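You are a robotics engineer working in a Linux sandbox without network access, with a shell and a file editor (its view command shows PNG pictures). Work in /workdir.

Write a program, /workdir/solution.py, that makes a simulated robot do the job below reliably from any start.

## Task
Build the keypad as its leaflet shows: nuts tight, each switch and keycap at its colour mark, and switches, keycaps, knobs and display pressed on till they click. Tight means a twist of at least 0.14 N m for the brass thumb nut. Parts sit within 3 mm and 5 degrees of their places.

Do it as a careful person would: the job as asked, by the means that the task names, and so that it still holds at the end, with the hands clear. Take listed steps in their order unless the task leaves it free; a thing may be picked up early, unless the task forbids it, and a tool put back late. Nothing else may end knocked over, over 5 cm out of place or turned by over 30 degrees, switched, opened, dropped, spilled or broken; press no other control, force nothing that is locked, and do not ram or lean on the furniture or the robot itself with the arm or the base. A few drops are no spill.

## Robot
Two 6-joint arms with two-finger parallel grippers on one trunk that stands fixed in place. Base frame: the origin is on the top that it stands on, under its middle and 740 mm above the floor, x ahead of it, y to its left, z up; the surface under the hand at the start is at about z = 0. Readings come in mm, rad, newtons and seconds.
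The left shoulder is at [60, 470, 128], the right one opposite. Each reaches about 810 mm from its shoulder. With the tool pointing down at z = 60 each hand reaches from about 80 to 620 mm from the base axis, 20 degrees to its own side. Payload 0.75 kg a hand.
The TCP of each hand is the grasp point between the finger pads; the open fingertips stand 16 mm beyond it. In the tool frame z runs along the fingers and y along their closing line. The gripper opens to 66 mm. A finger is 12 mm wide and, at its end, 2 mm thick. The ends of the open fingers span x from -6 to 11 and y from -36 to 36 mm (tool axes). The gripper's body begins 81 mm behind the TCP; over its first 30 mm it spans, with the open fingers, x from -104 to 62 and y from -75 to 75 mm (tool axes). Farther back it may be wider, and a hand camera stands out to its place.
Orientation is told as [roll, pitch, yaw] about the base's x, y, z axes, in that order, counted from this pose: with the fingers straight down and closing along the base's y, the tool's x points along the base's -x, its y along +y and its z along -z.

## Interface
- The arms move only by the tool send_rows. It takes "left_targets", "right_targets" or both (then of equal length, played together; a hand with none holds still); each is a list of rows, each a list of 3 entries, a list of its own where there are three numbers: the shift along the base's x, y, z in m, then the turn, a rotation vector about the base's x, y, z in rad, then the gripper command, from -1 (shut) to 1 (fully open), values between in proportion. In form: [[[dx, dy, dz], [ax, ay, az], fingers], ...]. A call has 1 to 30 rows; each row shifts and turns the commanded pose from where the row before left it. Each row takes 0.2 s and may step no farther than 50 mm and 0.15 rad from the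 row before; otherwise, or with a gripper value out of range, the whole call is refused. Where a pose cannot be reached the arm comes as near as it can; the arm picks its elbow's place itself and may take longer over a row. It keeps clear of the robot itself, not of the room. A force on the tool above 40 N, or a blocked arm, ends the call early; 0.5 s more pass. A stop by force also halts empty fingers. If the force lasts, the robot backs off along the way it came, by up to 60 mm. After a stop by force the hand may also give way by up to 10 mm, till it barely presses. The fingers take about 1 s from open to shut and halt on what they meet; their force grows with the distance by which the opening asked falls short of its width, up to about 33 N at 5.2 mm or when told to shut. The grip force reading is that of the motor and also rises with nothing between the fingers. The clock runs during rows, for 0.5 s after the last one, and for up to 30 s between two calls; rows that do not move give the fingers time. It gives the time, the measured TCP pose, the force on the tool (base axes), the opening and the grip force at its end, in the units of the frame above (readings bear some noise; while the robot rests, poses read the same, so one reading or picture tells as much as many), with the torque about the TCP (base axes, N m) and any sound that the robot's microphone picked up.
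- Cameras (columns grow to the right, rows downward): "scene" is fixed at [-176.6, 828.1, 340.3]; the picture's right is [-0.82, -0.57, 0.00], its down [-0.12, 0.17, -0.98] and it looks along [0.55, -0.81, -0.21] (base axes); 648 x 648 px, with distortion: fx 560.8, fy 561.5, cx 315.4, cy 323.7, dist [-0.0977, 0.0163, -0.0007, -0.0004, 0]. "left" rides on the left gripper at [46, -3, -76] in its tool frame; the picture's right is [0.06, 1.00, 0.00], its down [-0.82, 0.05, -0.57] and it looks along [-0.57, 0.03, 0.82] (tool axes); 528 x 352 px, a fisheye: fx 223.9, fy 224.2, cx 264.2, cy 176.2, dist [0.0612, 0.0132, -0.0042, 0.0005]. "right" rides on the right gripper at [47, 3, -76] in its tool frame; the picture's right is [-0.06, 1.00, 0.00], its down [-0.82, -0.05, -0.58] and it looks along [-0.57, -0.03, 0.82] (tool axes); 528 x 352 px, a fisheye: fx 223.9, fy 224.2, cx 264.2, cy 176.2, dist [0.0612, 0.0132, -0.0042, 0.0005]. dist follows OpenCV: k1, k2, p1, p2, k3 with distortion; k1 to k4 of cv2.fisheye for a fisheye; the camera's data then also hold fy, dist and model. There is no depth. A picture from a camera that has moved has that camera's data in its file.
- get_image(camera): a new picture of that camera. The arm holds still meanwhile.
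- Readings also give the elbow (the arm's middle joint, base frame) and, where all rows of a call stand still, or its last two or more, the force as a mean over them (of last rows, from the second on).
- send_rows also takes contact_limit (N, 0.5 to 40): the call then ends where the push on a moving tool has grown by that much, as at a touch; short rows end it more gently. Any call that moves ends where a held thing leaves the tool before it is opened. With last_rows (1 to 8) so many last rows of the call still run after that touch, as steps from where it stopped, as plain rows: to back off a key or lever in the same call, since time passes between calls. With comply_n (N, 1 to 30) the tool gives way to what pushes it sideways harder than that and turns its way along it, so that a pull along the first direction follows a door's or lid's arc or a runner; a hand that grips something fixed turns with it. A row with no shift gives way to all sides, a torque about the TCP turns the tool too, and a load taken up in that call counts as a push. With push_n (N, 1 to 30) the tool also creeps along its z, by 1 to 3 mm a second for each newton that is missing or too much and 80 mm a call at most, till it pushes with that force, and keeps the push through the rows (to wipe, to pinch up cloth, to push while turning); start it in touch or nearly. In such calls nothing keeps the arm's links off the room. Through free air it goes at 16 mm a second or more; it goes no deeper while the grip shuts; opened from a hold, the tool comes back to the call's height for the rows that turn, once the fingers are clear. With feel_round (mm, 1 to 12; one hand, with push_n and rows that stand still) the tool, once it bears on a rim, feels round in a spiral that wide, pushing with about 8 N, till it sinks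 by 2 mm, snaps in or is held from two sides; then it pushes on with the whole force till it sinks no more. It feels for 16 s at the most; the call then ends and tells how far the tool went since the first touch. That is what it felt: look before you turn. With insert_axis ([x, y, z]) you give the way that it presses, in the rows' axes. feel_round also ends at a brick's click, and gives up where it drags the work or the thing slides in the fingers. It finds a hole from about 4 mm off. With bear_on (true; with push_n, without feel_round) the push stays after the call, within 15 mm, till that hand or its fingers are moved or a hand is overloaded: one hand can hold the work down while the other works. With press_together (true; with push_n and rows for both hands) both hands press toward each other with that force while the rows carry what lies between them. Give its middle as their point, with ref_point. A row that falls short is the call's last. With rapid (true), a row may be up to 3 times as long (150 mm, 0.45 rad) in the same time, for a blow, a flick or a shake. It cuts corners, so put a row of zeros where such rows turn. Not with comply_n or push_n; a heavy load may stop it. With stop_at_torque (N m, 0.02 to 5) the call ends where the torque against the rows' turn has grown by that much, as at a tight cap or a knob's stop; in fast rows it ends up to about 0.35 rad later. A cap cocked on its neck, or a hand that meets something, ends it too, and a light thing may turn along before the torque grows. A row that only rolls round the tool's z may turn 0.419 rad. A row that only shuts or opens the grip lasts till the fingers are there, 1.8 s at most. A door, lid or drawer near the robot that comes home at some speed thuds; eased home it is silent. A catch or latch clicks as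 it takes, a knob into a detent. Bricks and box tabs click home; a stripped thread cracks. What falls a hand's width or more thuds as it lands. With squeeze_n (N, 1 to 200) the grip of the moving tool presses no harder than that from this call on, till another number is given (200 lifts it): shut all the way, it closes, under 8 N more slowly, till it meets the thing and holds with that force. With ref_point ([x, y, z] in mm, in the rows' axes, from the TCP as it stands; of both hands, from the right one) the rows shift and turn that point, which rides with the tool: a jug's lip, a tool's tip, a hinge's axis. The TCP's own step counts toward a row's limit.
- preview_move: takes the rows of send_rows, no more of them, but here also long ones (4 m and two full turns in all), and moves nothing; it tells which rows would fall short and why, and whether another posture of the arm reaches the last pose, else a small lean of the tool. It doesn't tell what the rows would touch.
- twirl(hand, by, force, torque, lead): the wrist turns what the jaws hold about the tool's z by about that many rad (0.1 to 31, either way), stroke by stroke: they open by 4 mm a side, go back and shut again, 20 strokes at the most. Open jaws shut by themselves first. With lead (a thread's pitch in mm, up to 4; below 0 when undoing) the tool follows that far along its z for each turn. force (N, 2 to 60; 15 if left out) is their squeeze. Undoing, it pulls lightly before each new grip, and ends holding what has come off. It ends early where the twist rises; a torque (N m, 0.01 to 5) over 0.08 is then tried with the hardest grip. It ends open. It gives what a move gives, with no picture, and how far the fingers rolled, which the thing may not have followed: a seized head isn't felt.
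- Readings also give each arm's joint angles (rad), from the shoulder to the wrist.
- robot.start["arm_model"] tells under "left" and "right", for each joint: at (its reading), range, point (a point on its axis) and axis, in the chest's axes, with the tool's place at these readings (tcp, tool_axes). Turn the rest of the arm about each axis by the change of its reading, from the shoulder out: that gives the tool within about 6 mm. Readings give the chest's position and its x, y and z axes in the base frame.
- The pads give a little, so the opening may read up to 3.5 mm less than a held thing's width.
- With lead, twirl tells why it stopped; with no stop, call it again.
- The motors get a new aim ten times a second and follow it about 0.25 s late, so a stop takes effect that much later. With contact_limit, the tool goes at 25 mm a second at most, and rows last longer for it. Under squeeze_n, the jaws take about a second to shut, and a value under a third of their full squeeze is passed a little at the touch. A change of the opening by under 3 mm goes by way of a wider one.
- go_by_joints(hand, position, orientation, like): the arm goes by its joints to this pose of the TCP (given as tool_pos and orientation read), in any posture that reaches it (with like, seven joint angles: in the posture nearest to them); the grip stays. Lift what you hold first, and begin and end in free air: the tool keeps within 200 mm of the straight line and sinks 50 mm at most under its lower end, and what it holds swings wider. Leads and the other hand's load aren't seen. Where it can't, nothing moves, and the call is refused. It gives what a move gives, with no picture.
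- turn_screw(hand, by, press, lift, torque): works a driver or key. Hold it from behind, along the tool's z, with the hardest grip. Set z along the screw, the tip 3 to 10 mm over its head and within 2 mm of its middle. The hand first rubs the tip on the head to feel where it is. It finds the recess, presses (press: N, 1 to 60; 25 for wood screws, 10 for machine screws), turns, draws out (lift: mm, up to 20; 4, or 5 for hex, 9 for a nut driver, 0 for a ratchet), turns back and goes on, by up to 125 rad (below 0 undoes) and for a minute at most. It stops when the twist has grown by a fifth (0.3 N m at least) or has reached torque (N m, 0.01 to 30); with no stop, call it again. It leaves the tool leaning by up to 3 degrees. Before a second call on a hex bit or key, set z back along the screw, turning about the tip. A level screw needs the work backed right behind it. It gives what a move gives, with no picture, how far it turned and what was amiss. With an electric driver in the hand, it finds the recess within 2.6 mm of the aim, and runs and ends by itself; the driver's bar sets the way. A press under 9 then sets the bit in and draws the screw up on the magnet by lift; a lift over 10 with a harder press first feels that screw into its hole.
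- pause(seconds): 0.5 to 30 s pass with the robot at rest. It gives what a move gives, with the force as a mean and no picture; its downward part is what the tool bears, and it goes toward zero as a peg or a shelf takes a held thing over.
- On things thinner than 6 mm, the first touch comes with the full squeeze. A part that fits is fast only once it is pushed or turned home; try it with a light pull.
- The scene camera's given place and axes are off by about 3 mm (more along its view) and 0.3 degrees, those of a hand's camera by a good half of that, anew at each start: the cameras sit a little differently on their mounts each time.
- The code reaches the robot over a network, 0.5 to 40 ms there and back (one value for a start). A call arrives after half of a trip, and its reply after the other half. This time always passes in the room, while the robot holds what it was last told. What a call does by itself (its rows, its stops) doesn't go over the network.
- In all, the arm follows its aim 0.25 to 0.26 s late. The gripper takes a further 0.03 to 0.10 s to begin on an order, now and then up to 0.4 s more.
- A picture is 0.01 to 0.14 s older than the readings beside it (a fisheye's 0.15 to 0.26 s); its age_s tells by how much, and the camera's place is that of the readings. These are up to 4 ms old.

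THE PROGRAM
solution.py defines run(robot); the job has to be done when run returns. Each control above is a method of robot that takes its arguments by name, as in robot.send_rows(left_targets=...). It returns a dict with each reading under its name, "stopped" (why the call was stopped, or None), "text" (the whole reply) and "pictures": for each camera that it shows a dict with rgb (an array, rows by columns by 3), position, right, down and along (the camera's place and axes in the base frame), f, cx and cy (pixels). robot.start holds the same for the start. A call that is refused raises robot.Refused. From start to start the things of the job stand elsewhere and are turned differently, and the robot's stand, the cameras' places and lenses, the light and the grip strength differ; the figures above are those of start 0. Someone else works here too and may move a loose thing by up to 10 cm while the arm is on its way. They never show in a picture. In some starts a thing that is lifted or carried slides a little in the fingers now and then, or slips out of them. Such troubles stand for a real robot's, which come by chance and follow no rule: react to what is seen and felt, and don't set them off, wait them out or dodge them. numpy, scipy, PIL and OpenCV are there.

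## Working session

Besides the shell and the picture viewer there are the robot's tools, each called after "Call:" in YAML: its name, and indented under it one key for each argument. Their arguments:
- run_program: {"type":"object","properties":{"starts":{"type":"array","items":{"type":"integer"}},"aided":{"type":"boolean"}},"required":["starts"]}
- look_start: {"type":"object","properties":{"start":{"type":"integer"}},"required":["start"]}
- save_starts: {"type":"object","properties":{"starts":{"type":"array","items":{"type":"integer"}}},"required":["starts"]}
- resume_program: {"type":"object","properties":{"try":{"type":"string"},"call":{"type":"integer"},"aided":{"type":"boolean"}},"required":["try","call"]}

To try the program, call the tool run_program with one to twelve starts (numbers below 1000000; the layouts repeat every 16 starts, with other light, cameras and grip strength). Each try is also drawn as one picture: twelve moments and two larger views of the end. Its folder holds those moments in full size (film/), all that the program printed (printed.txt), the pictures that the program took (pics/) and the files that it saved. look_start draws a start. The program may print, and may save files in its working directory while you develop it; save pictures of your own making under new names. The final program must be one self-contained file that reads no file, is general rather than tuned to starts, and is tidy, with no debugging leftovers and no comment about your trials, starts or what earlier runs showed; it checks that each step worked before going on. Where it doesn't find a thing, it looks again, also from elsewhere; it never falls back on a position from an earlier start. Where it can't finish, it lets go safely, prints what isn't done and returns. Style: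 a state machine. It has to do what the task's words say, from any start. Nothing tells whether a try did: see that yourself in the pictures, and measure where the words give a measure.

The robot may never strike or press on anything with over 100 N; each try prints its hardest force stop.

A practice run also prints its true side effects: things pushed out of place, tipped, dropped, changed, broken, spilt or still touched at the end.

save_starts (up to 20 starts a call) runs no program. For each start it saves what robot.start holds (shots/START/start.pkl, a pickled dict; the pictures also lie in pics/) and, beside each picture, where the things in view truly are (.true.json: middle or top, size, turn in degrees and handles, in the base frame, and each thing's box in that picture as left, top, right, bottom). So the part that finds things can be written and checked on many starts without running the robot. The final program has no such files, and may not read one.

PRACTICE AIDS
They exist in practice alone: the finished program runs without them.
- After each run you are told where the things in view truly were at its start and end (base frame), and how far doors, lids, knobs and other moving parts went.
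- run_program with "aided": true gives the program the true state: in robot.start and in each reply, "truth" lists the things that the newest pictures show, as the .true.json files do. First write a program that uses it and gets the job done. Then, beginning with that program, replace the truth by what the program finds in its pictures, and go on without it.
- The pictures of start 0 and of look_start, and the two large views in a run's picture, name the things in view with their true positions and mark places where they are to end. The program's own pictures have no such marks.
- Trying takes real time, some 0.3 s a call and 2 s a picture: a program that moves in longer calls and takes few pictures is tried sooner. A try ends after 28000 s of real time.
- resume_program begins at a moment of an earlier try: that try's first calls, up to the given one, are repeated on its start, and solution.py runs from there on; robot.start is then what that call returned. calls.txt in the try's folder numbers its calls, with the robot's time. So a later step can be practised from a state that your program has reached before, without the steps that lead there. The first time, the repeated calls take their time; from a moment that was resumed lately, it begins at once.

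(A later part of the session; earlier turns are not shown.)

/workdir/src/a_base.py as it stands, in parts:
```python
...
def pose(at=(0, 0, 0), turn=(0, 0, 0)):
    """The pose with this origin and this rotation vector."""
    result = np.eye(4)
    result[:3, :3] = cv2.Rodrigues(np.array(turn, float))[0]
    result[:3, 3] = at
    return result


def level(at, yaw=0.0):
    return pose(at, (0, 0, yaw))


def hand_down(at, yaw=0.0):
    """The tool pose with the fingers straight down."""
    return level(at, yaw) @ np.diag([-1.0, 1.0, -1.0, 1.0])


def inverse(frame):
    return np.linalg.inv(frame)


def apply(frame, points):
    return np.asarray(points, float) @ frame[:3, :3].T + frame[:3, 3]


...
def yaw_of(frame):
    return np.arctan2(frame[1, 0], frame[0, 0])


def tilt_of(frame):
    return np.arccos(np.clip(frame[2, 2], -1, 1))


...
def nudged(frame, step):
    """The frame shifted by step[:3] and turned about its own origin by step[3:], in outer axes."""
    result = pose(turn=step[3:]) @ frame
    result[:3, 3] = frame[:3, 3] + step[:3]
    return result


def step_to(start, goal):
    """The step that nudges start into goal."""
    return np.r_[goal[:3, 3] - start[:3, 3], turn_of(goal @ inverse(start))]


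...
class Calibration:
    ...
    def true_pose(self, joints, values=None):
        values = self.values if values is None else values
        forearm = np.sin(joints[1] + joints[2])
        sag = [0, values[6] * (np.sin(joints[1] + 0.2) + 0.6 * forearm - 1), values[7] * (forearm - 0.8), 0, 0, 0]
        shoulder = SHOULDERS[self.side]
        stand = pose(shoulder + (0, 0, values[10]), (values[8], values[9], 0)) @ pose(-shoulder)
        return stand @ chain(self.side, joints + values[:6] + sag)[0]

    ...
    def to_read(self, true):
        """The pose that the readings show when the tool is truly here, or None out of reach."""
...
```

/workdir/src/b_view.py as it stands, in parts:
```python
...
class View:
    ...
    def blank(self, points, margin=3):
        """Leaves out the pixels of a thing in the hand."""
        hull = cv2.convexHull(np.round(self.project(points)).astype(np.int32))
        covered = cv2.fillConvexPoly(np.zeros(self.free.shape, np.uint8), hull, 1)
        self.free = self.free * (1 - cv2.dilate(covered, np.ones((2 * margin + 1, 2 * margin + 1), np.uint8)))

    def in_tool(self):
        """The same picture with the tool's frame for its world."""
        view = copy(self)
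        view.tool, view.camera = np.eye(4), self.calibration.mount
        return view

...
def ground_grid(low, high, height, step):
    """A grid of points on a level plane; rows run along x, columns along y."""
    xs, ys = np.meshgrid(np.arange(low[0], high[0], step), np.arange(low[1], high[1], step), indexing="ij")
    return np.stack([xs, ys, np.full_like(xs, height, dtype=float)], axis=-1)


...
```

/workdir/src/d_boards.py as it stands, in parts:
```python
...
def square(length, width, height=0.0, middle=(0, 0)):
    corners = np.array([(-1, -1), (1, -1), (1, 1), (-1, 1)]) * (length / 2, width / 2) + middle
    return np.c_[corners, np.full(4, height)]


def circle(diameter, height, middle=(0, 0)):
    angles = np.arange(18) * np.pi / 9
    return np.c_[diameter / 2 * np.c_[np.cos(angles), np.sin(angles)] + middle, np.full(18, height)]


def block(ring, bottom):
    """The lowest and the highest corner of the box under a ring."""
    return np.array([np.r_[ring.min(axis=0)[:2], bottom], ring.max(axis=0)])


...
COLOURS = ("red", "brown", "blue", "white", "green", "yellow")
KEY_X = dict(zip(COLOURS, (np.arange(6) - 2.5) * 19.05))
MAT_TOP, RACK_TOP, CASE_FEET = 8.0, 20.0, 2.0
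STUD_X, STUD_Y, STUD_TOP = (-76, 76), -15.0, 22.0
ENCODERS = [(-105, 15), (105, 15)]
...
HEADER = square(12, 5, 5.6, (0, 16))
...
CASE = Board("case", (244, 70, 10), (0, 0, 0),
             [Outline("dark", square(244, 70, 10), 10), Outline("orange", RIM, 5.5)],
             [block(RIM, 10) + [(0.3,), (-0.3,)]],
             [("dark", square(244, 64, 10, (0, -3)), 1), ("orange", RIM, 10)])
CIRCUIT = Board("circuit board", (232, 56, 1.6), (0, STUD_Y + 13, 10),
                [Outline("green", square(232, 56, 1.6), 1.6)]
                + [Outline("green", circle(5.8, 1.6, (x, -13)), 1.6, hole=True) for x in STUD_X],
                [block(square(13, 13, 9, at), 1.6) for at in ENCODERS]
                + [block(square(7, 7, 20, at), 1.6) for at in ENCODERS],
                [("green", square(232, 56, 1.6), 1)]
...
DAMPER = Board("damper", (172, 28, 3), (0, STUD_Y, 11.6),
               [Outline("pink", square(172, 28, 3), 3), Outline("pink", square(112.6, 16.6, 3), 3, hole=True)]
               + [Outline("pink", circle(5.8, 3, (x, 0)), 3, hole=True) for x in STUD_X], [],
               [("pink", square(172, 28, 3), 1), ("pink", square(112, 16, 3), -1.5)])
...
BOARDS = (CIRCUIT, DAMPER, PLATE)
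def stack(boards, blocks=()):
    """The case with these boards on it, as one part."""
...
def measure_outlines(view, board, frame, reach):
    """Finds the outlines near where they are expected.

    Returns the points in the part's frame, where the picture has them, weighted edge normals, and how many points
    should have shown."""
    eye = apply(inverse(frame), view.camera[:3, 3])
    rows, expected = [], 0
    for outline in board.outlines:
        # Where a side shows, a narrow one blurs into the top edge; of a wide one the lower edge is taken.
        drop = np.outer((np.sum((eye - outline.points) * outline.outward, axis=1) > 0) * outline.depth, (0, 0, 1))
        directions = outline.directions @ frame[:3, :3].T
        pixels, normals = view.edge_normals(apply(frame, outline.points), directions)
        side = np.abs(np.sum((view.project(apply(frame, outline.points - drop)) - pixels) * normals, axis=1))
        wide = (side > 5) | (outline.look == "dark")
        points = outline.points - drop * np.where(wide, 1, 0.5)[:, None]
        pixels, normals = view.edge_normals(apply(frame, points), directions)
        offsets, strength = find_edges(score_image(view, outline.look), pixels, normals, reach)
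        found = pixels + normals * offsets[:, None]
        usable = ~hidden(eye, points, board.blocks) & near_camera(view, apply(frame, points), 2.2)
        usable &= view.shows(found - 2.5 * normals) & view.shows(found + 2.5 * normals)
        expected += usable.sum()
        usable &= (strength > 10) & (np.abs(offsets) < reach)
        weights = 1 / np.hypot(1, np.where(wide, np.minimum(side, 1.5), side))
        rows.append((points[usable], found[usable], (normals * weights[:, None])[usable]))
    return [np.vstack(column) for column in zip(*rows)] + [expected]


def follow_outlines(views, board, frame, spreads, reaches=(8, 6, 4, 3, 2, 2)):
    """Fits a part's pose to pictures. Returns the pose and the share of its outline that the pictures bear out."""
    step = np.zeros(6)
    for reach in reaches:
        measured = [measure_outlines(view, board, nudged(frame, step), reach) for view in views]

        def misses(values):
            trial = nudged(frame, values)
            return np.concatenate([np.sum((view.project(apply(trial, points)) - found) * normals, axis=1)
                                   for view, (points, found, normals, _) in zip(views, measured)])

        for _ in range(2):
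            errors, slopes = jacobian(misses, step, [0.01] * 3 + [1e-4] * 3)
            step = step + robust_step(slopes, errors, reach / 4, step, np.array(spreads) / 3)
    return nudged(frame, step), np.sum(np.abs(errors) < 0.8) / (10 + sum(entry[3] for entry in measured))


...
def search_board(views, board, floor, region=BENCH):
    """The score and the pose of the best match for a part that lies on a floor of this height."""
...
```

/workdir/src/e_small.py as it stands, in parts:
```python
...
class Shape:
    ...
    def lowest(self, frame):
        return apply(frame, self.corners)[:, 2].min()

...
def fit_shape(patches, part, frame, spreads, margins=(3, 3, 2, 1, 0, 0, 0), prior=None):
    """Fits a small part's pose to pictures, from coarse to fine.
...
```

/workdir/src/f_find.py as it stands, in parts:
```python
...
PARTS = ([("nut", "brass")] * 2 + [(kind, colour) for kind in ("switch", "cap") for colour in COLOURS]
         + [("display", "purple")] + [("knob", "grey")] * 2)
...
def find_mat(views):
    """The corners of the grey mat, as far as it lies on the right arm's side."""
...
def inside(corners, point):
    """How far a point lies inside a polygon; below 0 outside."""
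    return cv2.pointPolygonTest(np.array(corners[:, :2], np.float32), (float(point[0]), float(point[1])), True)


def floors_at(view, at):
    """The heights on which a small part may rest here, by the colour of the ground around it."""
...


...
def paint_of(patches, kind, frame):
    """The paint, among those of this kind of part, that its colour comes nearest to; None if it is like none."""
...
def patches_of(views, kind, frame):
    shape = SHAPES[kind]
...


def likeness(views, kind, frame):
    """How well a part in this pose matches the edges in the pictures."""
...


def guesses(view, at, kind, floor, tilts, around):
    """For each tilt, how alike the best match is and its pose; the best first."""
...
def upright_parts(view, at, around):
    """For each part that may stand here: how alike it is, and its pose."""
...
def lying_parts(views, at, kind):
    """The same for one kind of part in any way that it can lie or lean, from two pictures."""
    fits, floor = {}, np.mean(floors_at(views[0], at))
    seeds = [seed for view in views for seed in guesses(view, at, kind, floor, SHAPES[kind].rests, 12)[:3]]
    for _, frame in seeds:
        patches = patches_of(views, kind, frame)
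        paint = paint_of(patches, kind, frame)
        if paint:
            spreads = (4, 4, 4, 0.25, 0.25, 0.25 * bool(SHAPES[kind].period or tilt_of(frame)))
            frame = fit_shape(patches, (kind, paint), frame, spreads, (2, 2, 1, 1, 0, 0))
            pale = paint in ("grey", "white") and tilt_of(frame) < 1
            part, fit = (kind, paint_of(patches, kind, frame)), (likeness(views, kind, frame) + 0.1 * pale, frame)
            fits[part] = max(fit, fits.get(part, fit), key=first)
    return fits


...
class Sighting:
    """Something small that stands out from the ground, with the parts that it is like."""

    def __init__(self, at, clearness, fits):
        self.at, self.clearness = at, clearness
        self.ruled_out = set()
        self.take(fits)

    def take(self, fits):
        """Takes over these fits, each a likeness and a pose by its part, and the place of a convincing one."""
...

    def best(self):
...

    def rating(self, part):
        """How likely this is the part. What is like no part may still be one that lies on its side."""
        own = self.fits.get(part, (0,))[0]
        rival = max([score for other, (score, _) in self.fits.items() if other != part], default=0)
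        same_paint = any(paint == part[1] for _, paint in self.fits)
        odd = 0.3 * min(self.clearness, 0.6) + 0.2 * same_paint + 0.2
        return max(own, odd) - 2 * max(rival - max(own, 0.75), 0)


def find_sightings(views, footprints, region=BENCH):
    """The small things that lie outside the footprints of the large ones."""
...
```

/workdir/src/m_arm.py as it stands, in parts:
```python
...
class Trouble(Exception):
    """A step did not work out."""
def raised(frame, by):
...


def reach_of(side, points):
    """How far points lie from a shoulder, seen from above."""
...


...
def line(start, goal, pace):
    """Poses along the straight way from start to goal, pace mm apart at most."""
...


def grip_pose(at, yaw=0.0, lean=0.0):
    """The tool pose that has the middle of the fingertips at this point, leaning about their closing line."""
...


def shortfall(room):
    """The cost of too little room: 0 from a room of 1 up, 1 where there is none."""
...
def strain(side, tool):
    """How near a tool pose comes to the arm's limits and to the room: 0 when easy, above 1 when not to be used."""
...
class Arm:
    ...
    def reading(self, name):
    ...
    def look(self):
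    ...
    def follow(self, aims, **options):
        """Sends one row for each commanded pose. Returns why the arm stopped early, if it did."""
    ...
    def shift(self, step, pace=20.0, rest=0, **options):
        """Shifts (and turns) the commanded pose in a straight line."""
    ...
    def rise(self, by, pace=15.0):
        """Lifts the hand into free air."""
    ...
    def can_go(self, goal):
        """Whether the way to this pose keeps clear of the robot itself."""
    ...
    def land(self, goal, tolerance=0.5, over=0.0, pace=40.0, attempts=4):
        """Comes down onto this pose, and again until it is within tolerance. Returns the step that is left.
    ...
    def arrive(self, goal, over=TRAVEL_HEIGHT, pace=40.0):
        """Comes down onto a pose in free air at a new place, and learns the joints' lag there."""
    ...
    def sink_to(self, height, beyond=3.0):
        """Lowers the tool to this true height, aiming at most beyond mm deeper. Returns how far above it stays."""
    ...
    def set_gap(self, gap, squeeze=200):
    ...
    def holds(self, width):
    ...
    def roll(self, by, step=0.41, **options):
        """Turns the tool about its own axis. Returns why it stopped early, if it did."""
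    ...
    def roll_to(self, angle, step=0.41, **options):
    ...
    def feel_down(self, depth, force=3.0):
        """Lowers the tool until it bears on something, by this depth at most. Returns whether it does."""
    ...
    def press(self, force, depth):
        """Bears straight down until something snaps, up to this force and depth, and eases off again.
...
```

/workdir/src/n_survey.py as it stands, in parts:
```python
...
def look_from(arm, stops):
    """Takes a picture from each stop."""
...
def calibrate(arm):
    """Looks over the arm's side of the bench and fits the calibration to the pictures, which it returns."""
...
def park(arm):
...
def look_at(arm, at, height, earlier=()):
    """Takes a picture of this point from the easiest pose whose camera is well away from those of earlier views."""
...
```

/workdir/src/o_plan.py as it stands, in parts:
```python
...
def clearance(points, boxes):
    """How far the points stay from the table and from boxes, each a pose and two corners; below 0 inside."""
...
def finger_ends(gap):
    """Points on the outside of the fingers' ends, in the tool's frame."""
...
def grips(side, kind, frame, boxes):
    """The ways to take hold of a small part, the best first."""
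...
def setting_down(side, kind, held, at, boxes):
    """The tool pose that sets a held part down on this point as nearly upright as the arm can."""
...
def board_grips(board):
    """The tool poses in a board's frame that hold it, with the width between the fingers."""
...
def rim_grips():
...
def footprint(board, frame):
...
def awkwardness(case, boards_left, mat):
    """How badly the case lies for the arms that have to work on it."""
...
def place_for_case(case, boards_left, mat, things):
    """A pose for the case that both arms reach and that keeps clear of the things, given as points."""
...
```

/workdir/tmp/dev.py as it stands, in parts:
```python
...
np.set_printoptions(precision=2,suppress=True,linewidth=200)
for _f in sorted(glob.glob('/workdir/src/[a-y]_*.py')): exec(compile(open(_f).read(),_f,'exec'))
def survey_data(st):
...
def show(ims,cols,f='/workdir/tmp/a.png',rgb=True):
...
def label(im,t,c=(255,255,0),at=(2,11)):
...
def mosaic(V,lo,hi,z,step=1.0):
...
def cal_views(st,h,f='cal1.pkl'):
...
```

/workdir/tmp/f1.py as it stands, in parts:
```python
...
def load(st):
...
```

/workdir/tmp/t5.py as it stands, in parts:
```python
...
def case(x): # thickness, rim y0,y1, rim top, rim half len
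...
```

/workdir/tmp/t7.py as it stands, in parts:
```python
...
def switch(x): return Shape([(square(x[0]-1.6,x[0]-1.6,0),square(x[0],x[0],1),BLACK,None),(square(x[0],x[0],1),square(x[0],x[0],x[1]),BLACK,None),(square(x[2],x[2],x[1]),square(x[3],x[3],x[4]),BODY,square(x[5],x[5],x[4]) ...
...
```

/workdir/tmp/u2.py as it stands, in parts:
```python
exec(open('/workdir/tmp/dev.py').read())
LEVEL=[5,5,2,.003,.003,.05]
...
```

```bash
cd /workdir; python3 - <<'E'
p='/workdir/src/d_boards.py';s=open(p).read()
s=s.replace('''    Returns the points in the part's frame, where the picture has them, weighted edge normals, and how many points
    should have shown."""''','''    Returns the points in the part's frame, where the picture has them, weighted edge normals, whether they lie on
    edges that run along or across the part, and how many points of either sort should have shown."""''')
s=s.replace("        expected += usable.sum()\n","        sorts = np.abs(outline.directions[:, :2]) > 0.7\n        expected += sorts[usable].sum(axis=0)\n")
s=s.replace("(normals * weights[:, None])[usable]))","(normals * weights[:, None])[usable], sorts[usable]))")
s=s.replace("for view, (points, found, normals, _) in zip(views, measured)])","for view, (points, found, normals, *_) in zip(views, measured)])")
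s=s.replace('''    return nudged(frame, step), np.sum(np.abs(errors) < 0.8) / (10 + sum(entry[3] for entry in measured))
''','''    good = np.vstack([entry[3] for entry in measured])[np.abs(errors) < 0.8].sum(axis=0)
    follow_outlines.last=(good,sum(entry[4] for entry in measured))  #dbg
    return nudged(frame, step), float(np.min(good / (5 + sum(entry[4] for entry in measured))))
''')
open(p,'w').write(s)
E
cat > src/p_job.py <<'E'


# ---------------------------------------------------------------- the job

MOST_FAILURES = 9
GOOD_SHARE = 0.35       # of a large part's outline that a picture has to bear out
SMALL_PARTS_REGION = np.array([(10, -580), (515, 110)])
BOARDS_REGION = np.array([(60, -120), (540, 450)])


class Step:
    """One board or small part that goes onto the case."""

    def __init__(self, part, at=None, under=None):
        self.part, self.under, self.failures = part, under, 0
        self.board = part if isinstance(part, Board) else None
        if self.board:
            self.name, self.seat = part.name, pose(part.seat)
        else:
            self.kind, self.name = part[0], f"{part[1]} {part[0]}"
            self.shape, self.fitting = SHAPES[self.kind], FITTINGS[self.kind]
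            self.seat = pose((*at, self.fitting.home))


def leaflet_steps():
    steps = []
    for board in BOARDS:
        steps.append(Step(board, under=steps[-1] if steps else None))
    plate = steps[-1]
    steps += [Step(("nut", "brass"), (x, STUD_Y), plate) for x in STUD_X]
    switches = [Step(("switch", colour), (KEY_X[colour], STUD_Y), plate) for colour in COLOURS]
    steps += switches + [Step(("cap", switch.part[1]), switch.seat[:2, 3], switch) for switch in switches]
    steps.append(Step(("display", "purple"), apply(pose(CIRCUIT.seat), HEADER.mean(axis=0))[:2], plate))
    return steps + [Step(("knob", "grey"), CIRCUIT.seat[:2] + at, plate) for at in ENCODERS]


class Job:
    """The state machine. Each state is a method that returns the next state."""

    def __init__(self, robot):
        self.robot = robot
        self.left, self.right = Arm(robot, "left"), Arm(robot, "right")
        self.arm = self.left            # the arm at work; all poses are as this arm sees them
        self.to_do, self.done, self.left_undone = leaflet_steps(), [], []
        self.case = self.mat = None
        self.case_moves = 0
        self.boards = {}                # where each loose board was last seen
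        self.sightings = []
        self.target = None              # the sighting being fetched, with its pictures and its pose
        self.grip = self.held = None    # the grip in use, and the pose of the held part in the tool's frame

    def run(self):
        state = self.survey
        while state:
            try:
                state = state()
            except (Trouble, self.robot.Refused) as trouble:
                log('TROUBLE',trouble)  #dbg
                print(f"trouble in {state.__name__}: {trouble}")
                if state == self.finish or not self.to_do or self.mat is None:
                    break
                self.step.failures += 1
                state = self.finish if self.step.failures > 2 * MOST_FAILURES else self.recover
        missing = [step.name for step in self.left_undone + self.to_do]
        print("not done: " + ", ".join(missing) if missing else "the keypad is built")

    @property
    def step(self):
        return self.to_do[0]

    # ------------------------------------------------------------ what lies where

    def keypad(self):
        """The case with all that is on it by now."""
        blocks = [block(apply(step.seat, square(*step.shape.size)), step.fitting.home) for step in self.done if not step.board]
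        return stack([step.board for step in self.done if step.board], blocks)

    def obstacles(self, but=None):
        """Boxes around the mat, the keypad and the loose small parts."""
        along = self.mat[1] - self.mat[0]
        boxes = [(level(self.mat[0], np.arctan2(along[1], along[0])), [(0, 0, -20), (np.linalg.norm(along), 840, MAT_TOP)])]
        boxes += [(self.case, corners) for corners in self.keypad().blocks + [block(square(*CASE.size), -20)]]
        boxes += [(self.case, block(circle(6, STUD_TOP, (x, STUD_Y)), 0)) for x in STUD_X]
        for sighting in self.sightings:
            score, part = sighting.best()
            if sighting is not but and score > 0.75:
                boxes.append((sighting.fits[part][1], block(square(*SHAPES[part[0]].size + 2), -10)))
            elif sighting is not but and sighting.clearness > 0.25:
                boxes.append((pose(sighting.at), block(square(22, 22, 8), -20)))
        return boxes

    def free_spot(self, near):
        """A bare place on the mat, close to a point."""
        def cost(spot):
            room = [np.linalg.norm((spot - sighting.at)[:2]) - 12 for sighting in self.sightings]
            room += [inside(self.mat, spot), -inside(footprint(CASE, self.case), spot), 540 - reach_of("right", spot)]
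            return shortfall(np.array(room) / 42) + np.linalg.norm((spot - near)[:2]) / 600

        return min(ground_grid((210, -350), (420, 0), MAT_TOP, 12.0).reshape(-1, 3), key=cost)

    def look_past(self, view):
        """The picture without the pixels of the thing in the hand."""
        if self.held is not None:
            corners = self.step.board.rim if self.step.board else self.step.shape.corners
            view.blank(apply(view.tool @ self.held, corners))
        return view

    def locate(self, views, board, floor, region):
        """Searches pictures for a large part, which may lean. Returns its pose, or None."""
        frame = search_board(views, board, floor, region)[1]
        lean = (0.15, 0.03) if board in BOARDS else (0.01, 0.01)
        frame, share = follow_outlines(views, board, frame, (8, 8, 10, *lean, 0.05), (12, 8, 6, 4, 3, 2, 2))
        log('  locate',board.name,ps(frame),'%.2f'%share,*follow_outlines.last)  #dbg
        return frame if share > 0.6 * GOOD_SHARE else None

    def search(self, board, last_seen, floor):
        """Looks for a large part where it was last seen, then all over the arm's side. Returns its pose."""
        frame = None
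        if last_seen is not None:
            views = []
            for _ in range(3):
                views.append(self.look_past(look_at(self.arm, last_seen[:3, 3], 105, views)))
            frame = self.locate(views, board, floor, last_seen[:2, 3] + [[-170], [170]])
        if frame is None:
            frame = self.locate([self.look_past(view) for view in look_from(self.arm, SURVEYS[self.arm.side])], board, floor, BENCH)
        if frame is None:
            raise Trouble(f"the {board.name} is not to be seen")
        return frame

    def find_case(self):
        self.case = self.search(self.keypad(), self.case, MAT_TOP + CASE_FEET)

    def measure_case(self):
        """Takes a picture and updates the case's pose from it. Returns the picture."""
        view = self.arm.look()
        past = self.look_past(copy(view))
        for reaches in ((6, 4, 3, 2, 2), (16, 12, 8, 6, 4, 3, 2, 2)):
            frame, share = follow_outlines([past], self.keypad(), level(self.case[:3, 3], yaw_of(self.case)),
                                           (4, 4, 3, 0.006, 0.006, 0.03), reaches)
            log('  case #%d'%view.n,ps(frame),'%.2f'%share,*follow_outlines.last)  #dbg
            if share > GOOD_SHARE:
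                self.case = frame
                return view
        self.arm.rise(30)
        self.find_case()
        raise Trouble("the case was not where it had been")

    def use(self, arm):
        if arm is not self.arm:
            park(self.arm)
            self.arm = arm
            self.find_case()

    def sight(self, views, region):
        """Replaces the sightings in a region by those in these pictures."""
        outside = [old for old in self.sightings if np.any(old.at[:2] < region[0]) or np.any(old.at[:2] > region[1])]
        self.sightings = outside + find_sightings(views, [footprint(CASE, self.case)], region)

    def look_around(self, at):
        views = []
        for _ in range(3):
            views.append(look_at(self.arm, at, 100, views))
        self.sight(views, np.clip(at[:2] + [[-130], [130]], *SMALL_PARTS_REGION))

    # ------------------------------------------------------------ states: the course of the job

    def survey(self):
        views = calibrate(self.left)
        self.boards = {board: self.locate(views, board, 15, BOARDS_REGION) for board in BOARDS}
        self.arm = self.right
        views = calibrate(self.right)
        self.case = self.locate(views, CASE, MAT_TOP + CASE_FEET, BENCH)
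        if self.case is None:
            self.find_case()
        self.mat = find_mat(views)
        self.sight(views, SMALL_PARTS_REGION)
        return self.choose_step

    def choose_step(self):
        while self.to_do and (self.step.failures > MOST_FAILURES or self.step.under in self.left_undone):
            self.left_undone.append(self.to_do.pop(0))
        if not self.to_do:
            return self.finish
        limit = 1.0 if self.done or self.case_moves else 0.3
        if self.case_moves < 5 and awkwardness(self.case, self.step.board is not None, self.mat) > limit:
            return self.move_case
        self.use(self.left if self.step.board else self.right)
        return self.fetch_board if self.step.board else self.find_part

    def step_done(self):
        log('DONE',self.step.name,'failures',self.step.failures)  #dbg
        self.done.append(self.to_do.pop(0))
        return self.choose_step

    def recover(self):
        """Lifts the hand clear, and goes on with or without the part in it."""
        self.arm.rise(40)
        if self.held is None:
            if self.arm.gap == 0:
                self.arm.set_gap(40)
            return self.choose_step
        if not self.arm.holds(self.grip.width):
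            return self.lose_part
        if self.step.board:
            return self.lay_board
        return self.set_part_down if self.step.failures % 3 == 0 else self.check_hold

    def lose_part(self):
        """The part has left the fingers; it is looked for where it may have fallen."""
        at = apply(self.arm.true_pose(), self.held[:3, 3])
        print(f"the {self.step.name} slipped out of the fingers")
        self.held = None
        self.arm.set_gap(FULL_OPENING)
        if not self.step.board:
            self.look_around((at + self.target.at) / 2)
        return self.choose_step

    def finish(self):
        if self.held is not None:
            self.let_go()
        self.arm.rise(30)
        park(self.arm)

    def let_go(self):
        """Puts whatever is in the hand down on the mat."""
        tool = self.arm.true_pose()
        at = self.free_spot(tool[:3, 3]) if self.arm is self.right else np.array([300, 130, MAT_TOP])
        self.arm.arrive(pose(at + 25 * UP - apply(tool, self.held[:3, 3])) @ tool)
        self.arm.feel_down(45)
        self.arm.set_gap(self.grip.gap)
        self.held = None

    # ------------------------------------------------------------ states: the case and the boards

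    def move_case(self):
        """Carries the case by its rim to where both arms reach it; once it is loaded, it is slid there."""
        self.use(min((self.left, self.right), key=lambda arm: reach_of(arm.side, apply(self.case, (0, 32, 0)))))
        self.case_moves += 1
        arm, loaded = self.arm, bool(self.done)
        things = [sighting.at for sighting in self.sightings if sighting.best()[0] > 0.75 or sighting.clearness > 0.25]
        things += [point for board, frame in self.boards.items() if frame is not None for point in apply(frame, board.rim)]
        goal = place_for_case(self.case, self.step.board is not None, self.mat, np.array(things))
        grip = min(rim_grips(), key=lambda tool: strain(arm.side, self.case @ tool) + strain(arm.side, goal @ tool))
        log('  goal',arm.side,ps(goal),'strain',[round(strain(arm.side,f@grip),2) for f in(self.case,goal)])  #dbg
        arm.gap = 24
        arm.arrive(raised(self.case @ grip, 50))
        self.measure_case()
        arm.land(raised(self.case @ grip, 8), 1.5)
        arm.feel_down(14)
        arm.shift(3 * UP)
        arm.set_gap(0)
        if arm.holds(7):
            lift = 5 if loaded else 38
            arm.shift(lift * UP, pace=6)
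            aim = arm.to_read(goal @ grip)
            aim[2, 3] = arm.aim[2, 3]
            stopped = arm.follow(line(arm.aim, aim, 15))
            self.case = arm.true_pose() @ inverse(grip)
            if not stopped:
                arm.shift((3 - lift) * UP, pace=5, rest=1)
        arm.set_gap(24)
        arm.rise(50)
        self.find_case()
        return self.choose_step

    def fetch_board(self):
        arm, board = self.arm, self.step.board
        arm.gap = FULL_OPENING
        lying = self.boards[board]
        if lying is None or self.step.failures:
            lying = self.boards[board] = self.search(board, lying, 20)
        if board is DAMPER and np.sin(yaw_of(lying)) > 0:
            lying = lying @ level((0, 0, 0), np.pi)
        seat = self.case @ self.step.seat
        tool, width = min(board_grips(board), key=lambda grip: strain(arm.side, lying @ grip[0]) + strain(arm.side, seat @ grip[0]))
        self.grip = Grip(0, lying, tool, width, width + 14, True)
        arm.go(raised(seat @ tool @ pose((40, 0, 0)), 42))
        self.measure_case()
        arm.arrive(raised(lying @ tool @ pose((30, 0, 0)), 40))
        lying, share = follow_outlines([arm.look()], board, lying, (6, 6, 4, 0.02, 0.01, 0.05), (12, 8, 6, 4, 3, 2, 2))
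        log('  board',ps(lying),'%.2f'%share,*follow_outlines.last)  #dbg
        if share < GOOD_SHARE:
            raise Trouble(f"the {board.name} is not where it had been")
        arm.gap = self.grip.gap
        arm.land(raised(lying @ tool, 10), 1.2)
        arm.sink_to((lying @ tool)[2, 3])
        arm.set_gap(0)
        if not arm.holds(width):
            arm.set_gap(self.grip.gap)
            raise Trouble(f"the fingers missed the {board.name}")
        self.held = inverse(arm.true_pose()) @ lying
        return self.lay_board

    def measure_board(self, view, spreads, reaches):
        """Updates the pose of the board in the hand."""
        if not self.arm.holds(self.grip.width):
            raise Trouble(f"the {self.step.name} is no longer in the hand")
        frame, share = follow_outlines([view], self.step.board, view.tool @ self.held, spreads, reaches)
        log('  held #%d'%view.n,ps(inverse(view.tool@self.held)@frame),'%.2f'%share,*follow_outlines.last,'to seat',ps(inverse(self.case@self.step.seat)@frame))  #dbg
        if share > GOOD_SHARE:
            self.held = inverse(view.tool) @ frame
        return share > GOOD_SHARE

    def lay_board(self):
        """Lowers the board over the studs and lets go just above its seat."""
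        arm, step = self.arm, self.step

        def goal(height):
            return raised(self.case @ step.seat @ inverse(self.held), height)

        arm.arrive(goal(38), over=80, pace=30)
        view = arm.look()
        if not (self.measure_board(view, (2, 2, 2, 0.03, 0.03, 0.02), (6, 4, 3, 2, 2))
                or self.measure_board(view, (6, 6, 6, 0.1, 0.1, 0.05), (20, 14, 10, 6, 4, 3, 2, 2))):
            raise Trouble(f"the {step.name} has shifted in the fingers")
        hover = STUD_TOP - step.seat[2, 3] + 4.5
        for _ in range(3):
            arm.land(goal(hover), 0.6)
            self.measure_board(arm.look(), (1, 1, 1, 0.01, 0.01, 0.01), (5, 3, 2, 2))
            if np.linalg.norm(step_to(arm.true_pose(), goal(hover))[:2]) < 1.0:
                break
        arm.sink_to(goal(2.5)[2, 3])
        arm.set_gap(self.grip.width + 8)
        self.held = None
        arm.rise(45)
        return self.check_board

    def check_board(self):
        arm, step = self.arm, self.step
        self.boards[step.board] = self.case @ step.seat
        view = arm.look()
        frame, share = follow_outlines([view], step.board, self.case @ step.seat, (3, 3, 3, 0.03, 0.03, 0.02))
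        off = step_to(self.case @ step.seat, frame)
        log('  laid #%d'%view.n,ps(inverse(self.case@step.seat)@frame),'%.2f'%share,*follow_outlines.last)  #dbg
        if share < GOOD_SHARE or np.linalg.norm(off[:2]) > 4 or off[2] > 3.5 or np.linalg.norm(off[3:]) > 0.045:
            raise Trouble(f"the {step.name} does not lie on its seat")
        del self.boards[step.board]
        return self.step_done

    # ------------------------------------------------------------ states: fetching a small part

    def find_part(self):
        """Takes a close look at the likeliest sighting of the part."""
        arm, part = self.arm, self.step.part
        arm.gap = FULL_OPENING
        likely = [sighting for sighting in self.sightings if part not in sighting.ruled_out and sighting.rating(part) > 0.33]
        if not likely:
            self.sight(look_from(arm, SURVEYS[arm.side]), SMALL_PARTS_REGION)
            raise Trouble(f"the {self.step.name} had to be searched for anew")
        sighting = self.target = max(likely, key=lambda entry: entry.rating(part))
        expected = sighting.best()[0] > 0.75
        sighting.ruled_out.add(part)
        sighting.inspect(lambda earlier: look_at(arm, sighting.at, 35, earlier), part)
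        log('  inspect',part,sighting.at.round(),[v.n for v in sighting.views],{p[0][:3]+p[1][:3]:round(f[0],2) for p,f in sighting.fits.items() if p},ps(sighting.fits[part][1]) if part in sighting.fits else '')  #dbg
        score, seen = sighting.best()
        if seen == part and score > 0.68:
            sighting.ruled_out.clear()
            return self.pick_part
        if expected and score < 0.68:
            self.look_around(sighting.at)
            raise Trouble(f"the {self.step.name} is not where it had been")
        return self.find_part

    def pick_part(self):
        arm, step, sighting = self.arm, self.step, self.target
        frame = sighting.fits[step.part][1]
        floor = min((0.0, MAT_TOP), key=lambda height: abs(step.shape.lowest(frame) - height))
        boxes = self.obstacles(but=sighting)
        options = grips(arm.side, step.kind, raised(frame, np.clip(floor - step.shape.lowest(frame), -3, 3)), boxes)
        grip = next((grip for grip in options[:16] if arm.can_go(raised(grip.part @ grip.tool, 3))), None)
        if grip is None:
            raise Trouble(f"there is no way to take hold of the {step.name}")
        log('  grip cost %.2f'%grip.cost,'direct',grip.direct,'gap',grip.gap,ps(grip.part@grip.tool@hand_down((0,0,0))))  #dbg
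        arm.gap, frame = grip.gap, grip.part
        arm.arrive(raised(frame @ grip.tool, 35))
        lean = 0.1 * (tilt_of(frame) > 0.12)
        for height in (apply(frame, step.shape.corners)[:, 2].max() + 3 - apply(frame @ grip.tool, finger_ends(20))[:, 2].min(), 4):
            sighting.views.append(arm.look())
            frame = frame if lean else level(frame[:3, 3], yaw_of(frame))
            frame = fit_shape(patches_of(sighting.views, step.kind, frame), step.part, frame,
                              (3, 3, 3, lean, lean, max(lean, 0.15 * bool(step.shape.period))), (2, 1, 0, 0))
            score = likeness(sighting.views[-1:], step.kind, frame)
            log('  pre #%d'%sighting.views[-1].n,ps(frame),'%.2f'%score)  #dbg
            if score < 0.4:
                raise Trouble(f"the {step.name} has moved")
            arm.land(raised(frame @ grip.tool, height), 1.2 if height > 4 else 0.8)
        arm.sink_to((frame @ grip.tool)[2, 3])
        arm.set_gap(0)
        if not arm.holds(grip.width):
            arm.set_gap(grip.gap)
            raise Trouble(f"the fingers missed the {step.name}")
        # The pads centre and square the part; they leave its place and its lean along their faces as it was.
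        off = step_to(inverse(grip.tool), inverse(arm.true_pose()) @ frame)
        self.grip, self.held = grip, nudged(inverse(grip.tool), off * (1, 0, 1, 0, 1, 0))
        log('  shut',arm.reading('opening'),'off',off.round(2))  #dbg
        self.sightings.remove(sighting)
        arm.shift(35 * UP, pace=12)
        return self.check_hold if grip.direct else self.set_part_down

    def measure_part(self):
        """Updates the pose of the part in the hand. Returns how far it has turned in the fingers."""
        arm, step = self.arm, self.step
        if not arm.holds(self.grip.width):
            raise Trouble(f"the {step.name} is no longer in the hand")
        view = arm.look().in_tool()
        patches = patches_of([view], step.kind, self.held)
        loose = fit_shape(patches, step.part, self.held, (4, 0.5, 4, 0.01, 0.15, 0.01), (4, 3, 2, 1, 0, 0, 0))
        turned = abs(step_to(self.held, loose)[4])
        prior = self.held.copy()
        prior[:3, 3] = apply(loose, step.shape.middle) - prior[:3, :3] @ step.shape.middle
        tight = fit_shape(patches, step.part, prior, (2, 0.5, 2, 0, 0, 0), (1, 0, 0))
        log('  hold #%d'%view.n,'loose',(step_to(self.held,loose)*[1,1,1,57,57,57]).round(1),'%.2f'%likeness([view],step.kind,loose),'tight',step_to(self.held,tight)[:3].round(1),'%.2f'%likeness([view],step.kind,tight),'at',tight[:3,3].round(1))  #dbg
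        self.held = loose if turned > 0.1 else tight
        return turned

    def set_part_down(self):
        """Stands the part on a bare place, as upright as it goes, to take it anew from there."""
        arm, step = self.arm, self.step
        spot = self.free_spot(np.array([300, -230, 0]))
        goal = setting_down(arm.side, step.kind, self.held, spot, self.obstacles())
        arm.arrive(raised(goal, 35))
        self.measure_part()
        goal = setting_down(arm.side, step.kind, self.held, spot, self.obstacles())
        log('  set down',ps(goal@self.held),'tool',ps(goal@hand_down((0,0,0))))  #dbg
        arm.arrive(raised(goal, 20), over=0)
        arm.land(raised(goal, 6), 2.0)
        arm.feel_down(12)
        frame = arm.true_pose() @ self.held
        arm.set_gap(self.grip.width + 10)
        self.held = None
        self.sightings.append(Sighting(apply(frame, step.shape.middle), 0.5, {step.part: (0.76, frame)}, disturbed=True))
        step.failures += 1
        arm.rise(45)
        return self.choose_step

    # ------------------------------------------------------------ states: mounting a small part

    def mounting_pose(self, height):
        """The tool pose that has the held part this high over where it first meets its seat."""
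        step = self.step
        entry = self.case @ raised(step.seat, step.fitting.entry - step.fitting.home + height)
        # The camera sees the case best when it looks from the middle toward the nearer end.
        outward = np.pi * (step.seat[0, 3] < 0)
        tools = [entry @ level((0, 0, 0), outward + turn) @ inverse(self.held) for turn in (0, np.pi)]
        return tools[strain(self.arm.side, tools[0]) > strain(self.arm.side, tools[1]) + 0.4]

    def check_hold(self):
        """Measures the part in the fingers against the bare mat beside the keypad."""
        tool = self.mounting_pose(20)
        tool[:2, 3] = self.free_spot(tool[:3, 3])[:2]
        self.arm.go(tool, over=75)
        self.measure_part()
        off = step_to(inverse(self.grip.tool), self.held)
        if abs(off[0]) > 4 or not -3 < off[2] < 3.5 or abs(off[4]) > 0.1:
            return self.set_part_down
        return self.align_part

    def align_part(self):
        arm = self.arm
        arm.arrive(self.mounting_pose(25), over=75)
        self.measure_case()
        for attempt in range(3):
            arm.land(self.mounting_pose(6), 0.55)
            if not attempt:
                self.measure_case()
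            miss = step_to(arm.true_pose(), self.mounting_pose(6))
            log('  hover miss',(miss*[1,1,1,57,57,57]).round(1))  #dbg
            if np.linalg.norm(miss[:2]) < 0.7 and abs(miss[2]) < 3:
                break
        if not arm.holds(self.grip.width):
            raise Trouble(f"the {self.step.name} is no longer in the hand")
        return self.run_nut_down if self.step.kind == "nut" else self.press_part

    def above_seat(self):
        return (inverse(self.case @ self.step.seat) @ self.arm.true_pose() @ self.held)[:3, 3]

    def press_part(self):
        arm, step = self.arm, self.step
        travel = step.fitting.entry - step.fitting.home
        snapped = arm.press(step.fitting.force, travel + 12)
        log('  pressed',snapped,self.above_seat().round(1),arm.sounds)  #dbg
        if not snapped and self.above_seat()[2] > 0.35 * travel:
            raise Trouble(f"the {step.name} did not go in")
        arm.set_gap(self.grip.width + 7)
        self.held = None
        arm.rise(40)
        return self.check_part if snapped else self.press_from_above

    def press_from_above(self):
        """Pushes a part that has gone in but has not snapped, with the shut fingers."""
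        arm, step = self.arm, self.step
        top = grip_pose(apply(self.case @ step.seat, step.shape.height * UP), yaw_of(arm.true_pose() @ hand_down((0, 0, 0))))
        arm.set_gap(0)
        arm.land(raised(top, 8), 0.8)
        snapped = arm.press(step.fitting.force + 4, 14)
        log('  top press',snapped,(inverse(top)@arm.true_pose())[:3,3].round(1),arm.sounds)  #dbg
        arm.rise(40)
        arm.set_gap(40)
        return self.check_part if snapped else self.take_back

    def take_back(self):
        """The part is not home, so it counts as a loose part that lies on the keypad."""
        frame = self.case @ self.step.seat
        self.sightings.append(Sighting(apply(frame, self.step.shape.middle), 0.5, {self.step.part: (0.76, frame)}, disturbed=True))
        raise Trouble(f"the {self.step.name} is not home")

    def check_part(self):
        step = self.step
        view = self.measure_case()
        frame = self.case @ step.seat
        patches = patches_of([view], step.kind, frame)
        fit=fit_shape(patches,step.part,frame,(2,2,3,0,0,0),(2,1,0,0));log('  seated',paint_of(patches,step.kind,frame),'%.2f'%likeness([view],step.kind,frame),(inverse(frame)@fit)[:3,3].round(1))  #dbg
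        return self.step_done

    # ------------------------------------------------------------ states: the nuts

    def regrip_nut(self, squeeze):
        """Opens the fingers, rolls back, and shuts them again around the stud."""
        arm = self.arm
        arm.set_gap(28)
        off = apply(self.case @ self.step.seat, (0, 0, 5.5)) - apply(arm.true_pose(), (FINGER_MIDDLE - NUT_OFF_MIDDLE, 0, FINGERTIP))
        arm.shift(np.clip(0.4 * off, -2, 2))
        arm.roll_to(-2.2)
        arm.set_gap(0, squeeze)
        log('    regrip off',off.round(1),'op',arm.reading('opening'))  #dbg
        return arm.holds(self.step.shape.size[0])

    def run_nut_down(self):
        """Turns the nut with a light grip until it goes hard."""
        arm = self.arm
        if self.held is not None:
            if not arm.sure_of_aim or not arm.feel_down(11):
                raise Trouble("the nut did not meet the stud")
            log('  on stud',self.above_seat().round(1))  #dbg
            if np.linalg.norm(self.above_seat()[:2]) > 1.2 and self.step.failures < 4:
                raise Trouble("the nut came down beside the stud's middle")
            self.held = None
            arm.set_gap(0, 15)
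        for _ in range(14):
            if arm.roll_to(2.5, stop_at_torque=0.1) or not self.regrip_nut(15):
                break
        return self.take_nut_anew

    def take_nut_anew(self):
        """Looks at the nut on its stud and centres the fingers around it."""
        arm, step = self.arm, self.step
        arm.set_gap(32)
        arm.rise(45)
        yaw = yaw_of(self.case) + np.pi * (step.seat[0, 3] < 0)

        def around_nut():
            return grip_pose(apply(self.case @ step.seat, (0, 0, 4)), yaw) @ pose((NUT_OFF_MIDDLE, 0, 0))

        arm.arrive(raised(around_nut(), 32), over=0.1)
        view = self.measure_case()
        seat = self.case @ step.seat
        score, frame = guesses(view, apply(seat, step.shape.middle), "nut", seat[2, 3], (0,), 8)[0]
        log('  nut on stud %.2f'%score,(inverse(seat)@frame)[:3,3].round(1))  #dbg
        if score < 0.45 or np.linalg.norm(step_to(seat, frame)[:2]) > 4.5:
            return self.take_back
        arm.land(raised(around_nut(), 3), 0.8)
        arm.sink_to(around_nut()[2, 3])
        return self.tighten_nut

    def tighten_nut(self):
        """Turns the nut with the hardest grip until the twist stays high and the fingers slip on it."""
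        arm, twists = self.arm, []
        while len(twists) < 8 and self.regrip_nut(200):
            stopped = arm.roll(0.9, 0.1)
            twists.append(float(arm.reading("torque")[2]))
            log('    twist',twists[-1],stopped or '')  #dbg
            if stopped:
                break
            if sum(twist > 0.13 for twist in twists[-4:]) >= 3:
                arm.set_gap(32)
                arm.rise(45)
                return self.step_done
            if len(twists) > 2 and max(twists[-3:]) < 0.11:
                break
        self.step.failures += 1
        if self.step.failures > MOST_FAILURES:
            arm.set_gap(32)
            raise Trouble("the nut does not go tight")
        return self.run_nut_down if arm.sure_of_aim and self.regrip_nut(15) else self.take_nut_anew


def run(robot):
    Job(robot).run()
E
python3 - <<'E'
p='/workdir/src/f_find.py';s=open(p).read()
s=s.replace('''    def __init__(self, at, clearness, fits):
        self.at, self.clearness = at, clearness
        self.ruled_out = set()
''','''    def __init__(self, at, clearness, fits, disturbed=False):
        self.at, self.clearness = at, clearness
        self.disturbed = disturbed      # whether it may have fallen or been knocked
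        self.ruled_out, self.views = set(), []
''')
s=s.replace('''    def rating(self, part):''','''    def inspect(self, look, part):
        """Fits the parts to a close picture, and to a second one unless the first shows one standing upright."""
        self.views = [look([])]
        fits = upright_parts(self.views[0], self.at, 14)
        self.take(fits)
        if self.best()[0] < 0.82 or self.disturbed or len(floors_at(self.views[0], self.at)) > 1:
            self.views.append(look(self.views))
            fits = {}
            for kind in {kind for kind, paint in PARTS if paint == part[1]}:
                fits.update(lying_parts(self.views, self.at, kind))
            self.take({**{other: fit for other, fit in self.fits.items() if other[1] != part[1]}, **fits})

    def rating(self, part):''')
s=s.replace('''            part, fit = (kind, paint_of(patches, kind, frame)), (likeness(views, kind, frame) + 0.1 * pale, frame)
            fits[part] = max(fit, fits.get(part, fit), key=first)''','''            paint, fit = paint_of(patches, kind, frame), (likeness(views, kind, frame) + 0.1 * pale, frame)
        if paint:
            fits[kind, paint] = max(fit, fits.get((kind, paint), fit), key=first)''')
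open(p,'w').write(s)
p='/workdir/tmp/dev.py';s=open(p).read()
s=s.replace("for _f in sorted","def log(*a): print(*a)\ndef ps(F): return '%s %s'%(F[:3,3].round(1),np.degrees(Rotation.from_matrix(F[:3,:3]).as_euler('xyz')).round(1))\nfor _f in sorted");open(p,'w').write(s)
E
cat > tmp/t20.py <<'E'
exec(open('/workdir/tmp/dev.py').read())
ims=[]
for st in range(16):
    F,M,S=pickle.load(open(f'/workdir/tmp/S{st}.pkl','rb'));J=Job.__new__(Job);J.sightings=[Sighting(*s) for s in S];J.case=F;J.mat=M;J.done=[]
    c,V,g,T=cal_views(st,'left');B={b:J.locate(V,b,15,BOARDS_REGION) for b in BOARDS}
    things=[s.at for s in J.sightings if s.best()[0]>.75 or s.clearness>.25]+[p for b,f in B.items() if f is not None for p in apply(f,b.rim)]
    t=time.time();G=place_for_case(F,True,M,np.array(things));side=min(('left','right'),key=lambda h:reach_of(h,apply(F,(0,32,0))))
    print(st,side,'awk %.2f -> %.2f'%(awkwardness(F,True,M),awkwardness(G,True,M)),ps(G),'clear %.0f'%clearance(np.array(things)+(0,0,200),[(raised(G,200),np.array([(-122,-35,-50),(122,35,50)]))]),[[round(strain(side,f@g),1) for f in(F,G)] for g in rim_grips()],'%.1fs'%(time.time()-t))
E
python3 tmp/t20.py | cut -c1-170
```

```text
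  locate circuit board [457.2 147.2   7.4] [ 1.8 -0.2 86.3] 0.76 [786 220] [862 285]
  locate damper [323.6 285.9  20.3] [-0.4 -0.1 89.4] 0.83 [1429  286] [1512  340]
  locate switch plate [387.3 285.3  20.1] [ -0.4   0.3 -90.4] 0.74 [910 213] [1225  281]
0 left awk 4.30 -> 0.09 [310.  -10.   11.5] [  0.   0. -30.] clear 9 [[0.0, 0.0], [0.3, 0.2]] 1.7s
  locate circuit board [251.  273.3  19.9] [ -0.3   0.  -90.3] 0.48 [561 107] [776 216]
  locate damper [332.4 273.   20.3] [-0.2 -0.1 89.7] 0.72 [1217  255] [1522  347]
  locate switch plate [396.3 272.6  19.9] [  0.1   0.3 -90.1] 0.57 [822 164] [1235  285]
1 right awk 6.46 -> 0.15 [310.  -10.    9.8] [  0.   0. -30.] clear 46 [[0.0, 0.1], [0.0, 0.1]] 1.5s
  locate circuit board [253.7 286.5  19.5] [ -0.7  -0.2 -87.4] 0.50 [648 116] [850 225]
  locate damper [335.5 289.3  20. ] [-0.8  0.1 92.5] 0.65 [1325  238] [1543  360]
  locate switch plate [399.4 292.   20.2] [  0.3   0.  -87.5] 0.57 [976 165] [1258  287]
2 left awk 4.68 -> 0.43 [320.  -10.   11.1] [  0.   0. -30.] clear 69 [[0.0, 0.0], [0.3, 0.2]] 1.1s
  locate circuit board [245.2 288.2  19.1] [ -0.4   0.3 -90.3] 0.54 [548 121] [772 221]
  locate damper [326.2 286.8  20.1] [-0.5 -0.4 89.8] 0.68 [1189  219] [1424  315]
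  locate switch plate [389.8 286.6  20.6] [ -0.1   0.3 -90.1] 0.57 [913 157] [1238  270]
3 left awk 32.35 -> 0.09 [310.  -10.   11.6] [  0.   0. -30.] clear 8 [[0.2, 0.0], [0.3, 0.2]] 1.7s
  locate circuit board [275.4 285.9  19.9] [  0.1  -0.2 -92.5] 0.68 [706 187] [936 271]
  locate damper [356.4 282.   20.8] [-0.5  0.1 87.5] 0.81 [1240  245] [1341  297]
  locate switch plate [419.8 279.   20.4] [ -1.4   0.6 -92.2] 0.68 [870 188] [1254  271]
4 left awk 7.02 -> 0.96 [320.  -20.   11.9] [  0.   0. -40.] clear 40 [[0.0, 0.0], [0.0, 0.7]] 1.8s
  locate circuit board [199.1 287.6  19.6] [ -0.    0.1 -90.8] 0.48 [352  51] [428 102]
  locate damper [280.4 285.8  19.7] [-0.1 -0.3 89.1] 0.66 [826 161] [1152  240]
  locate switch plate [344.5 284.9  19.7] [ -0.4   0.8 -90.9] 0.48 [713 197] [1469  346]
5 right awk 4.55 -> 0.00 [280.  -10.   10.7] [  0.   0. 140.] clear 47 [[0.0, 0.0], [0.0, 0.0]] 1.7s
  locate circuit board [458.  200.1   7. ] [ -2.3   0.1 -88.9] 0.70 [794 270] [880 383]
  locate damper [329.3 293.7  20.2] [-0.5 -0.2 90.7] 0.80 [1274  285] [1476  350]
  locate switch plate [393.  294.4  19.5] [ -1.2   0.2 -89.3] 0.70 [905 204] [1289  288]
6 left awk 14.38 -> 0.27 [320.  -10.   12.3] [  0.   0. -30.] clear 39 [[0.0, 0.0], [0.0, 0.2]] 1.7s
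  locate circuit board [488.1  89.6   6.6] [-11.   -1.3 -97. ] 0.76 [625 132] [669 168]
  locate damper [328.2 297.1  20.2] [-0.5 -0.1 91.1] 0.77 [1358  268] [1460  343]
  locate switch plate [391.6 298.2  20.4] [ -0.7   0.3 -88.7] 0.59 [1042  170] [1280  285]
7 left awk 5.60 -> 0.32 [320.  -10.   10.3] [  0.   0. -30.] clear 3 [[0.0, 0.0], [0.3, 0.2]] 1.3s
  locate circuit board [249.1 295.5  16.8] [ -0.1  -0.1 -89. ] 0.57 [558 119] [685 203]
  locate damper [330.  296.9  18. ] [-0.4  0.3 91.1] 0.70 [1074  254] [1524  344]
  locate switch plate [393.5 297.8  17.5] [ -0.9  -0.3 -89. ] 0.73 [1004  216] [1285  292]
8 left awk 17.91 -> 0.00 [320.   0.   8.] [  0.   0. 150.] clear 57 [[0.1, 0.1], [0.0, 0.1]] 1.5s
  locate circuit board [254.6 286.6  19.8] [ -0.5   0.2 -89.3] 0.70 [689 157] [863 219]
  locate damper [335.9 287.2  20.4] [-0.9 -0.2 90.8] 0.71 [1287  249] [1476  346]
  locate switch plate [399.3 288.   20.3] [ -1.    0.5 -89.1] 0.57 [892 164] [1218  283]
9 left awk 10.15 -> 0.16 [330.    0.    9.9] [  0.   0. 150.] clear 79 [[0.0, 0.2], [0.0, 0.2]] 1.1s
  locate circuit board [238.6 284.2  19.5] [  0.1  -0.1 -91.6] 0.58 [598 133] [779 226]
  locate damper [319.8 281.7  20.7] [-0.1 -0.  88.5] 0.81 [1324  263] [1479  320]
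  locate switch plate [383.6 280.   20.5] [ -0.4   0.3 -91.5] 0.71 [884 214] [1242  276]
10 left awk 5.56 -> 0.24 [270.  -40.   12.4] [  0.   0. -60.] clear 15 [[0.0, 0.0], [0.0, 1.8]] 1.1s
  locate circuit board [276.  294.   19.5] [ -0.2  -0.3 -88.8] 0.58 [572 128] [768 215]
  locate damper [356.8 294.1  20.2] [-0.4 -0.1 91.4] 0.83 [1226  250] [1365  298]
  locate switch plate [419.8 295.6  19.9] [ -2.1   0.3 -88.6] 0.59 [962 159] [1263  263]
11 right awk 26.34 -> 0.04 [330.    0.    9.4] [  0.   0. 150.] clear 33 [[0.7, 0.0], [0.0, 0.0]] 1.3s
  locate circuit board [250.9 290.3  19.5] [ -0.2   0.1 -89.8] 0.66 [472 142] [691 211]
  locate damper [332.  290.7  20.4] [-0.6 -0.2 90.4] 0.81 [1231  279] [1448  339]
  locate switch plate [396.  291.2  20.2] [ -0.3   0.1 -89.6] 0.68 [871 208] [1269  281]
12 left awk 13.75 -> 0.17 [310.  -10.   12.4] [  0.   0. -30.] clear 34 [[0.0, 0.0], [0.0, 0.2]] 1.6s
  locate circuit board [248.7 294.4  19.4] [ -0.2  -0.2 -89.4] 0.65 [592 142] [734 212]
  locate damper [329.9 294.6  19.9] [-0.6  0.  90.6] 0.73 [1384  259] [1504  349]
  locate switch plate [393.2 295.   20.3] [ -0.9   0.2 -89.3] 0.70 [1031  206] [1276  289]
13 right awk 33.98 -> 0.01 [320.    0.    7.9] [  0.   0. 150.] clear 55 [[0.0, 0.0], [0.0, 0.0]] 1.1s
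  locate circuit board [151.  196.2   1.2] [-2.  -0.8 89.8] 0.10 [331  16] [444 159]
  locate damper [327.1 296.9  20.6] [-0.3  0.3 91.1] 0.75 [1340  260] [1473  343]
  locate switch plate [390.8 297.9  20.2] [ -1.   -0.2 -88.9] 0.62 [904 183] [1280  288]
14 right awk 3.39 -> 0.00 [310.    0.    9.8] [  0.   0. 150.] clear 82 [[0.0, 0.0], [0.0, 0.0]] 1.7s
  locate circuit board [231.3 287.1  19.2] [  0.1   0.4 -90.4] 0.66 [621 146] [678 216]
  locate damper [312.3 286.2  20. ] [-0.5 -0.2 89.7] 0.81 [1267  248] [1437  301]
  locate switch plate [375.6 285.6  20.3] [ -1.1   0.4 -90.2] 0.63 [904 176] [1250  275]
15 left awk 41.16 -> 0.28 [320.  -10.   13.3] [  0.   0. -30.] clear 41 [[0.0, 0.0], [0.0, 0.2]] 1.7s
```

```bash
cd /workdir; cat > tmp/t21.py <<'E'
exec(open('/workdir/tmp/dev.py').read())
def log(*a):pass
ims=[]
for st in (0,3,4,7,10,14):
    F,M,S=pickle.load(open(f'/workdir/tmp/S{st}.pkl','rb'));J=Job.__new__(Job);J.sightings=[Sighting(*s) for s in S]
    c,V,g,T=cal_views(st,'left');B={b:J.locate(V,b,15,BOARDS_REGION) for b in BOARDS};print(st,T['keypad circuit board']['centre'])
    things=[s.at for s in J.sightings if s.best()[0]>.75 or s.clearness>.25]+[p for b,f in B.items() if f is not None for p in apply(f,b.rim)]
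    G=place_for_case(F,True,M,np.array(things))
    m=np.ascontiguousarray(np.clip(mosaic(cal_views(st,'right')[1]+(V if st==14 else []),(60,-300),(540,330),10),0,255).astype(np.uint8))
    px=lambda p:(int(p[1]+300),int(p[0]-60))
    for p in things: cv2.circle(m,px(p),3,(255,0,255),-1)
    cv2.polylines(m,[np.array([px(p) for p in footprint(CASE,G)])],True,(255,255,0))
    ims.append(label(m[::-1,::-1],st))
show(ims,3)
E
python3 tmp/t21.py
```

```text
0 [464.0, 153.0, 17.0]
3 [248.0, 290.0, 29.0]
4 [279.0, 287.0, 29.0]
7 [487.0, 79.0, 17.0]
10 [241.0, 290.0, 29.0]
14 [151.0, 175.0, 9.0]
```

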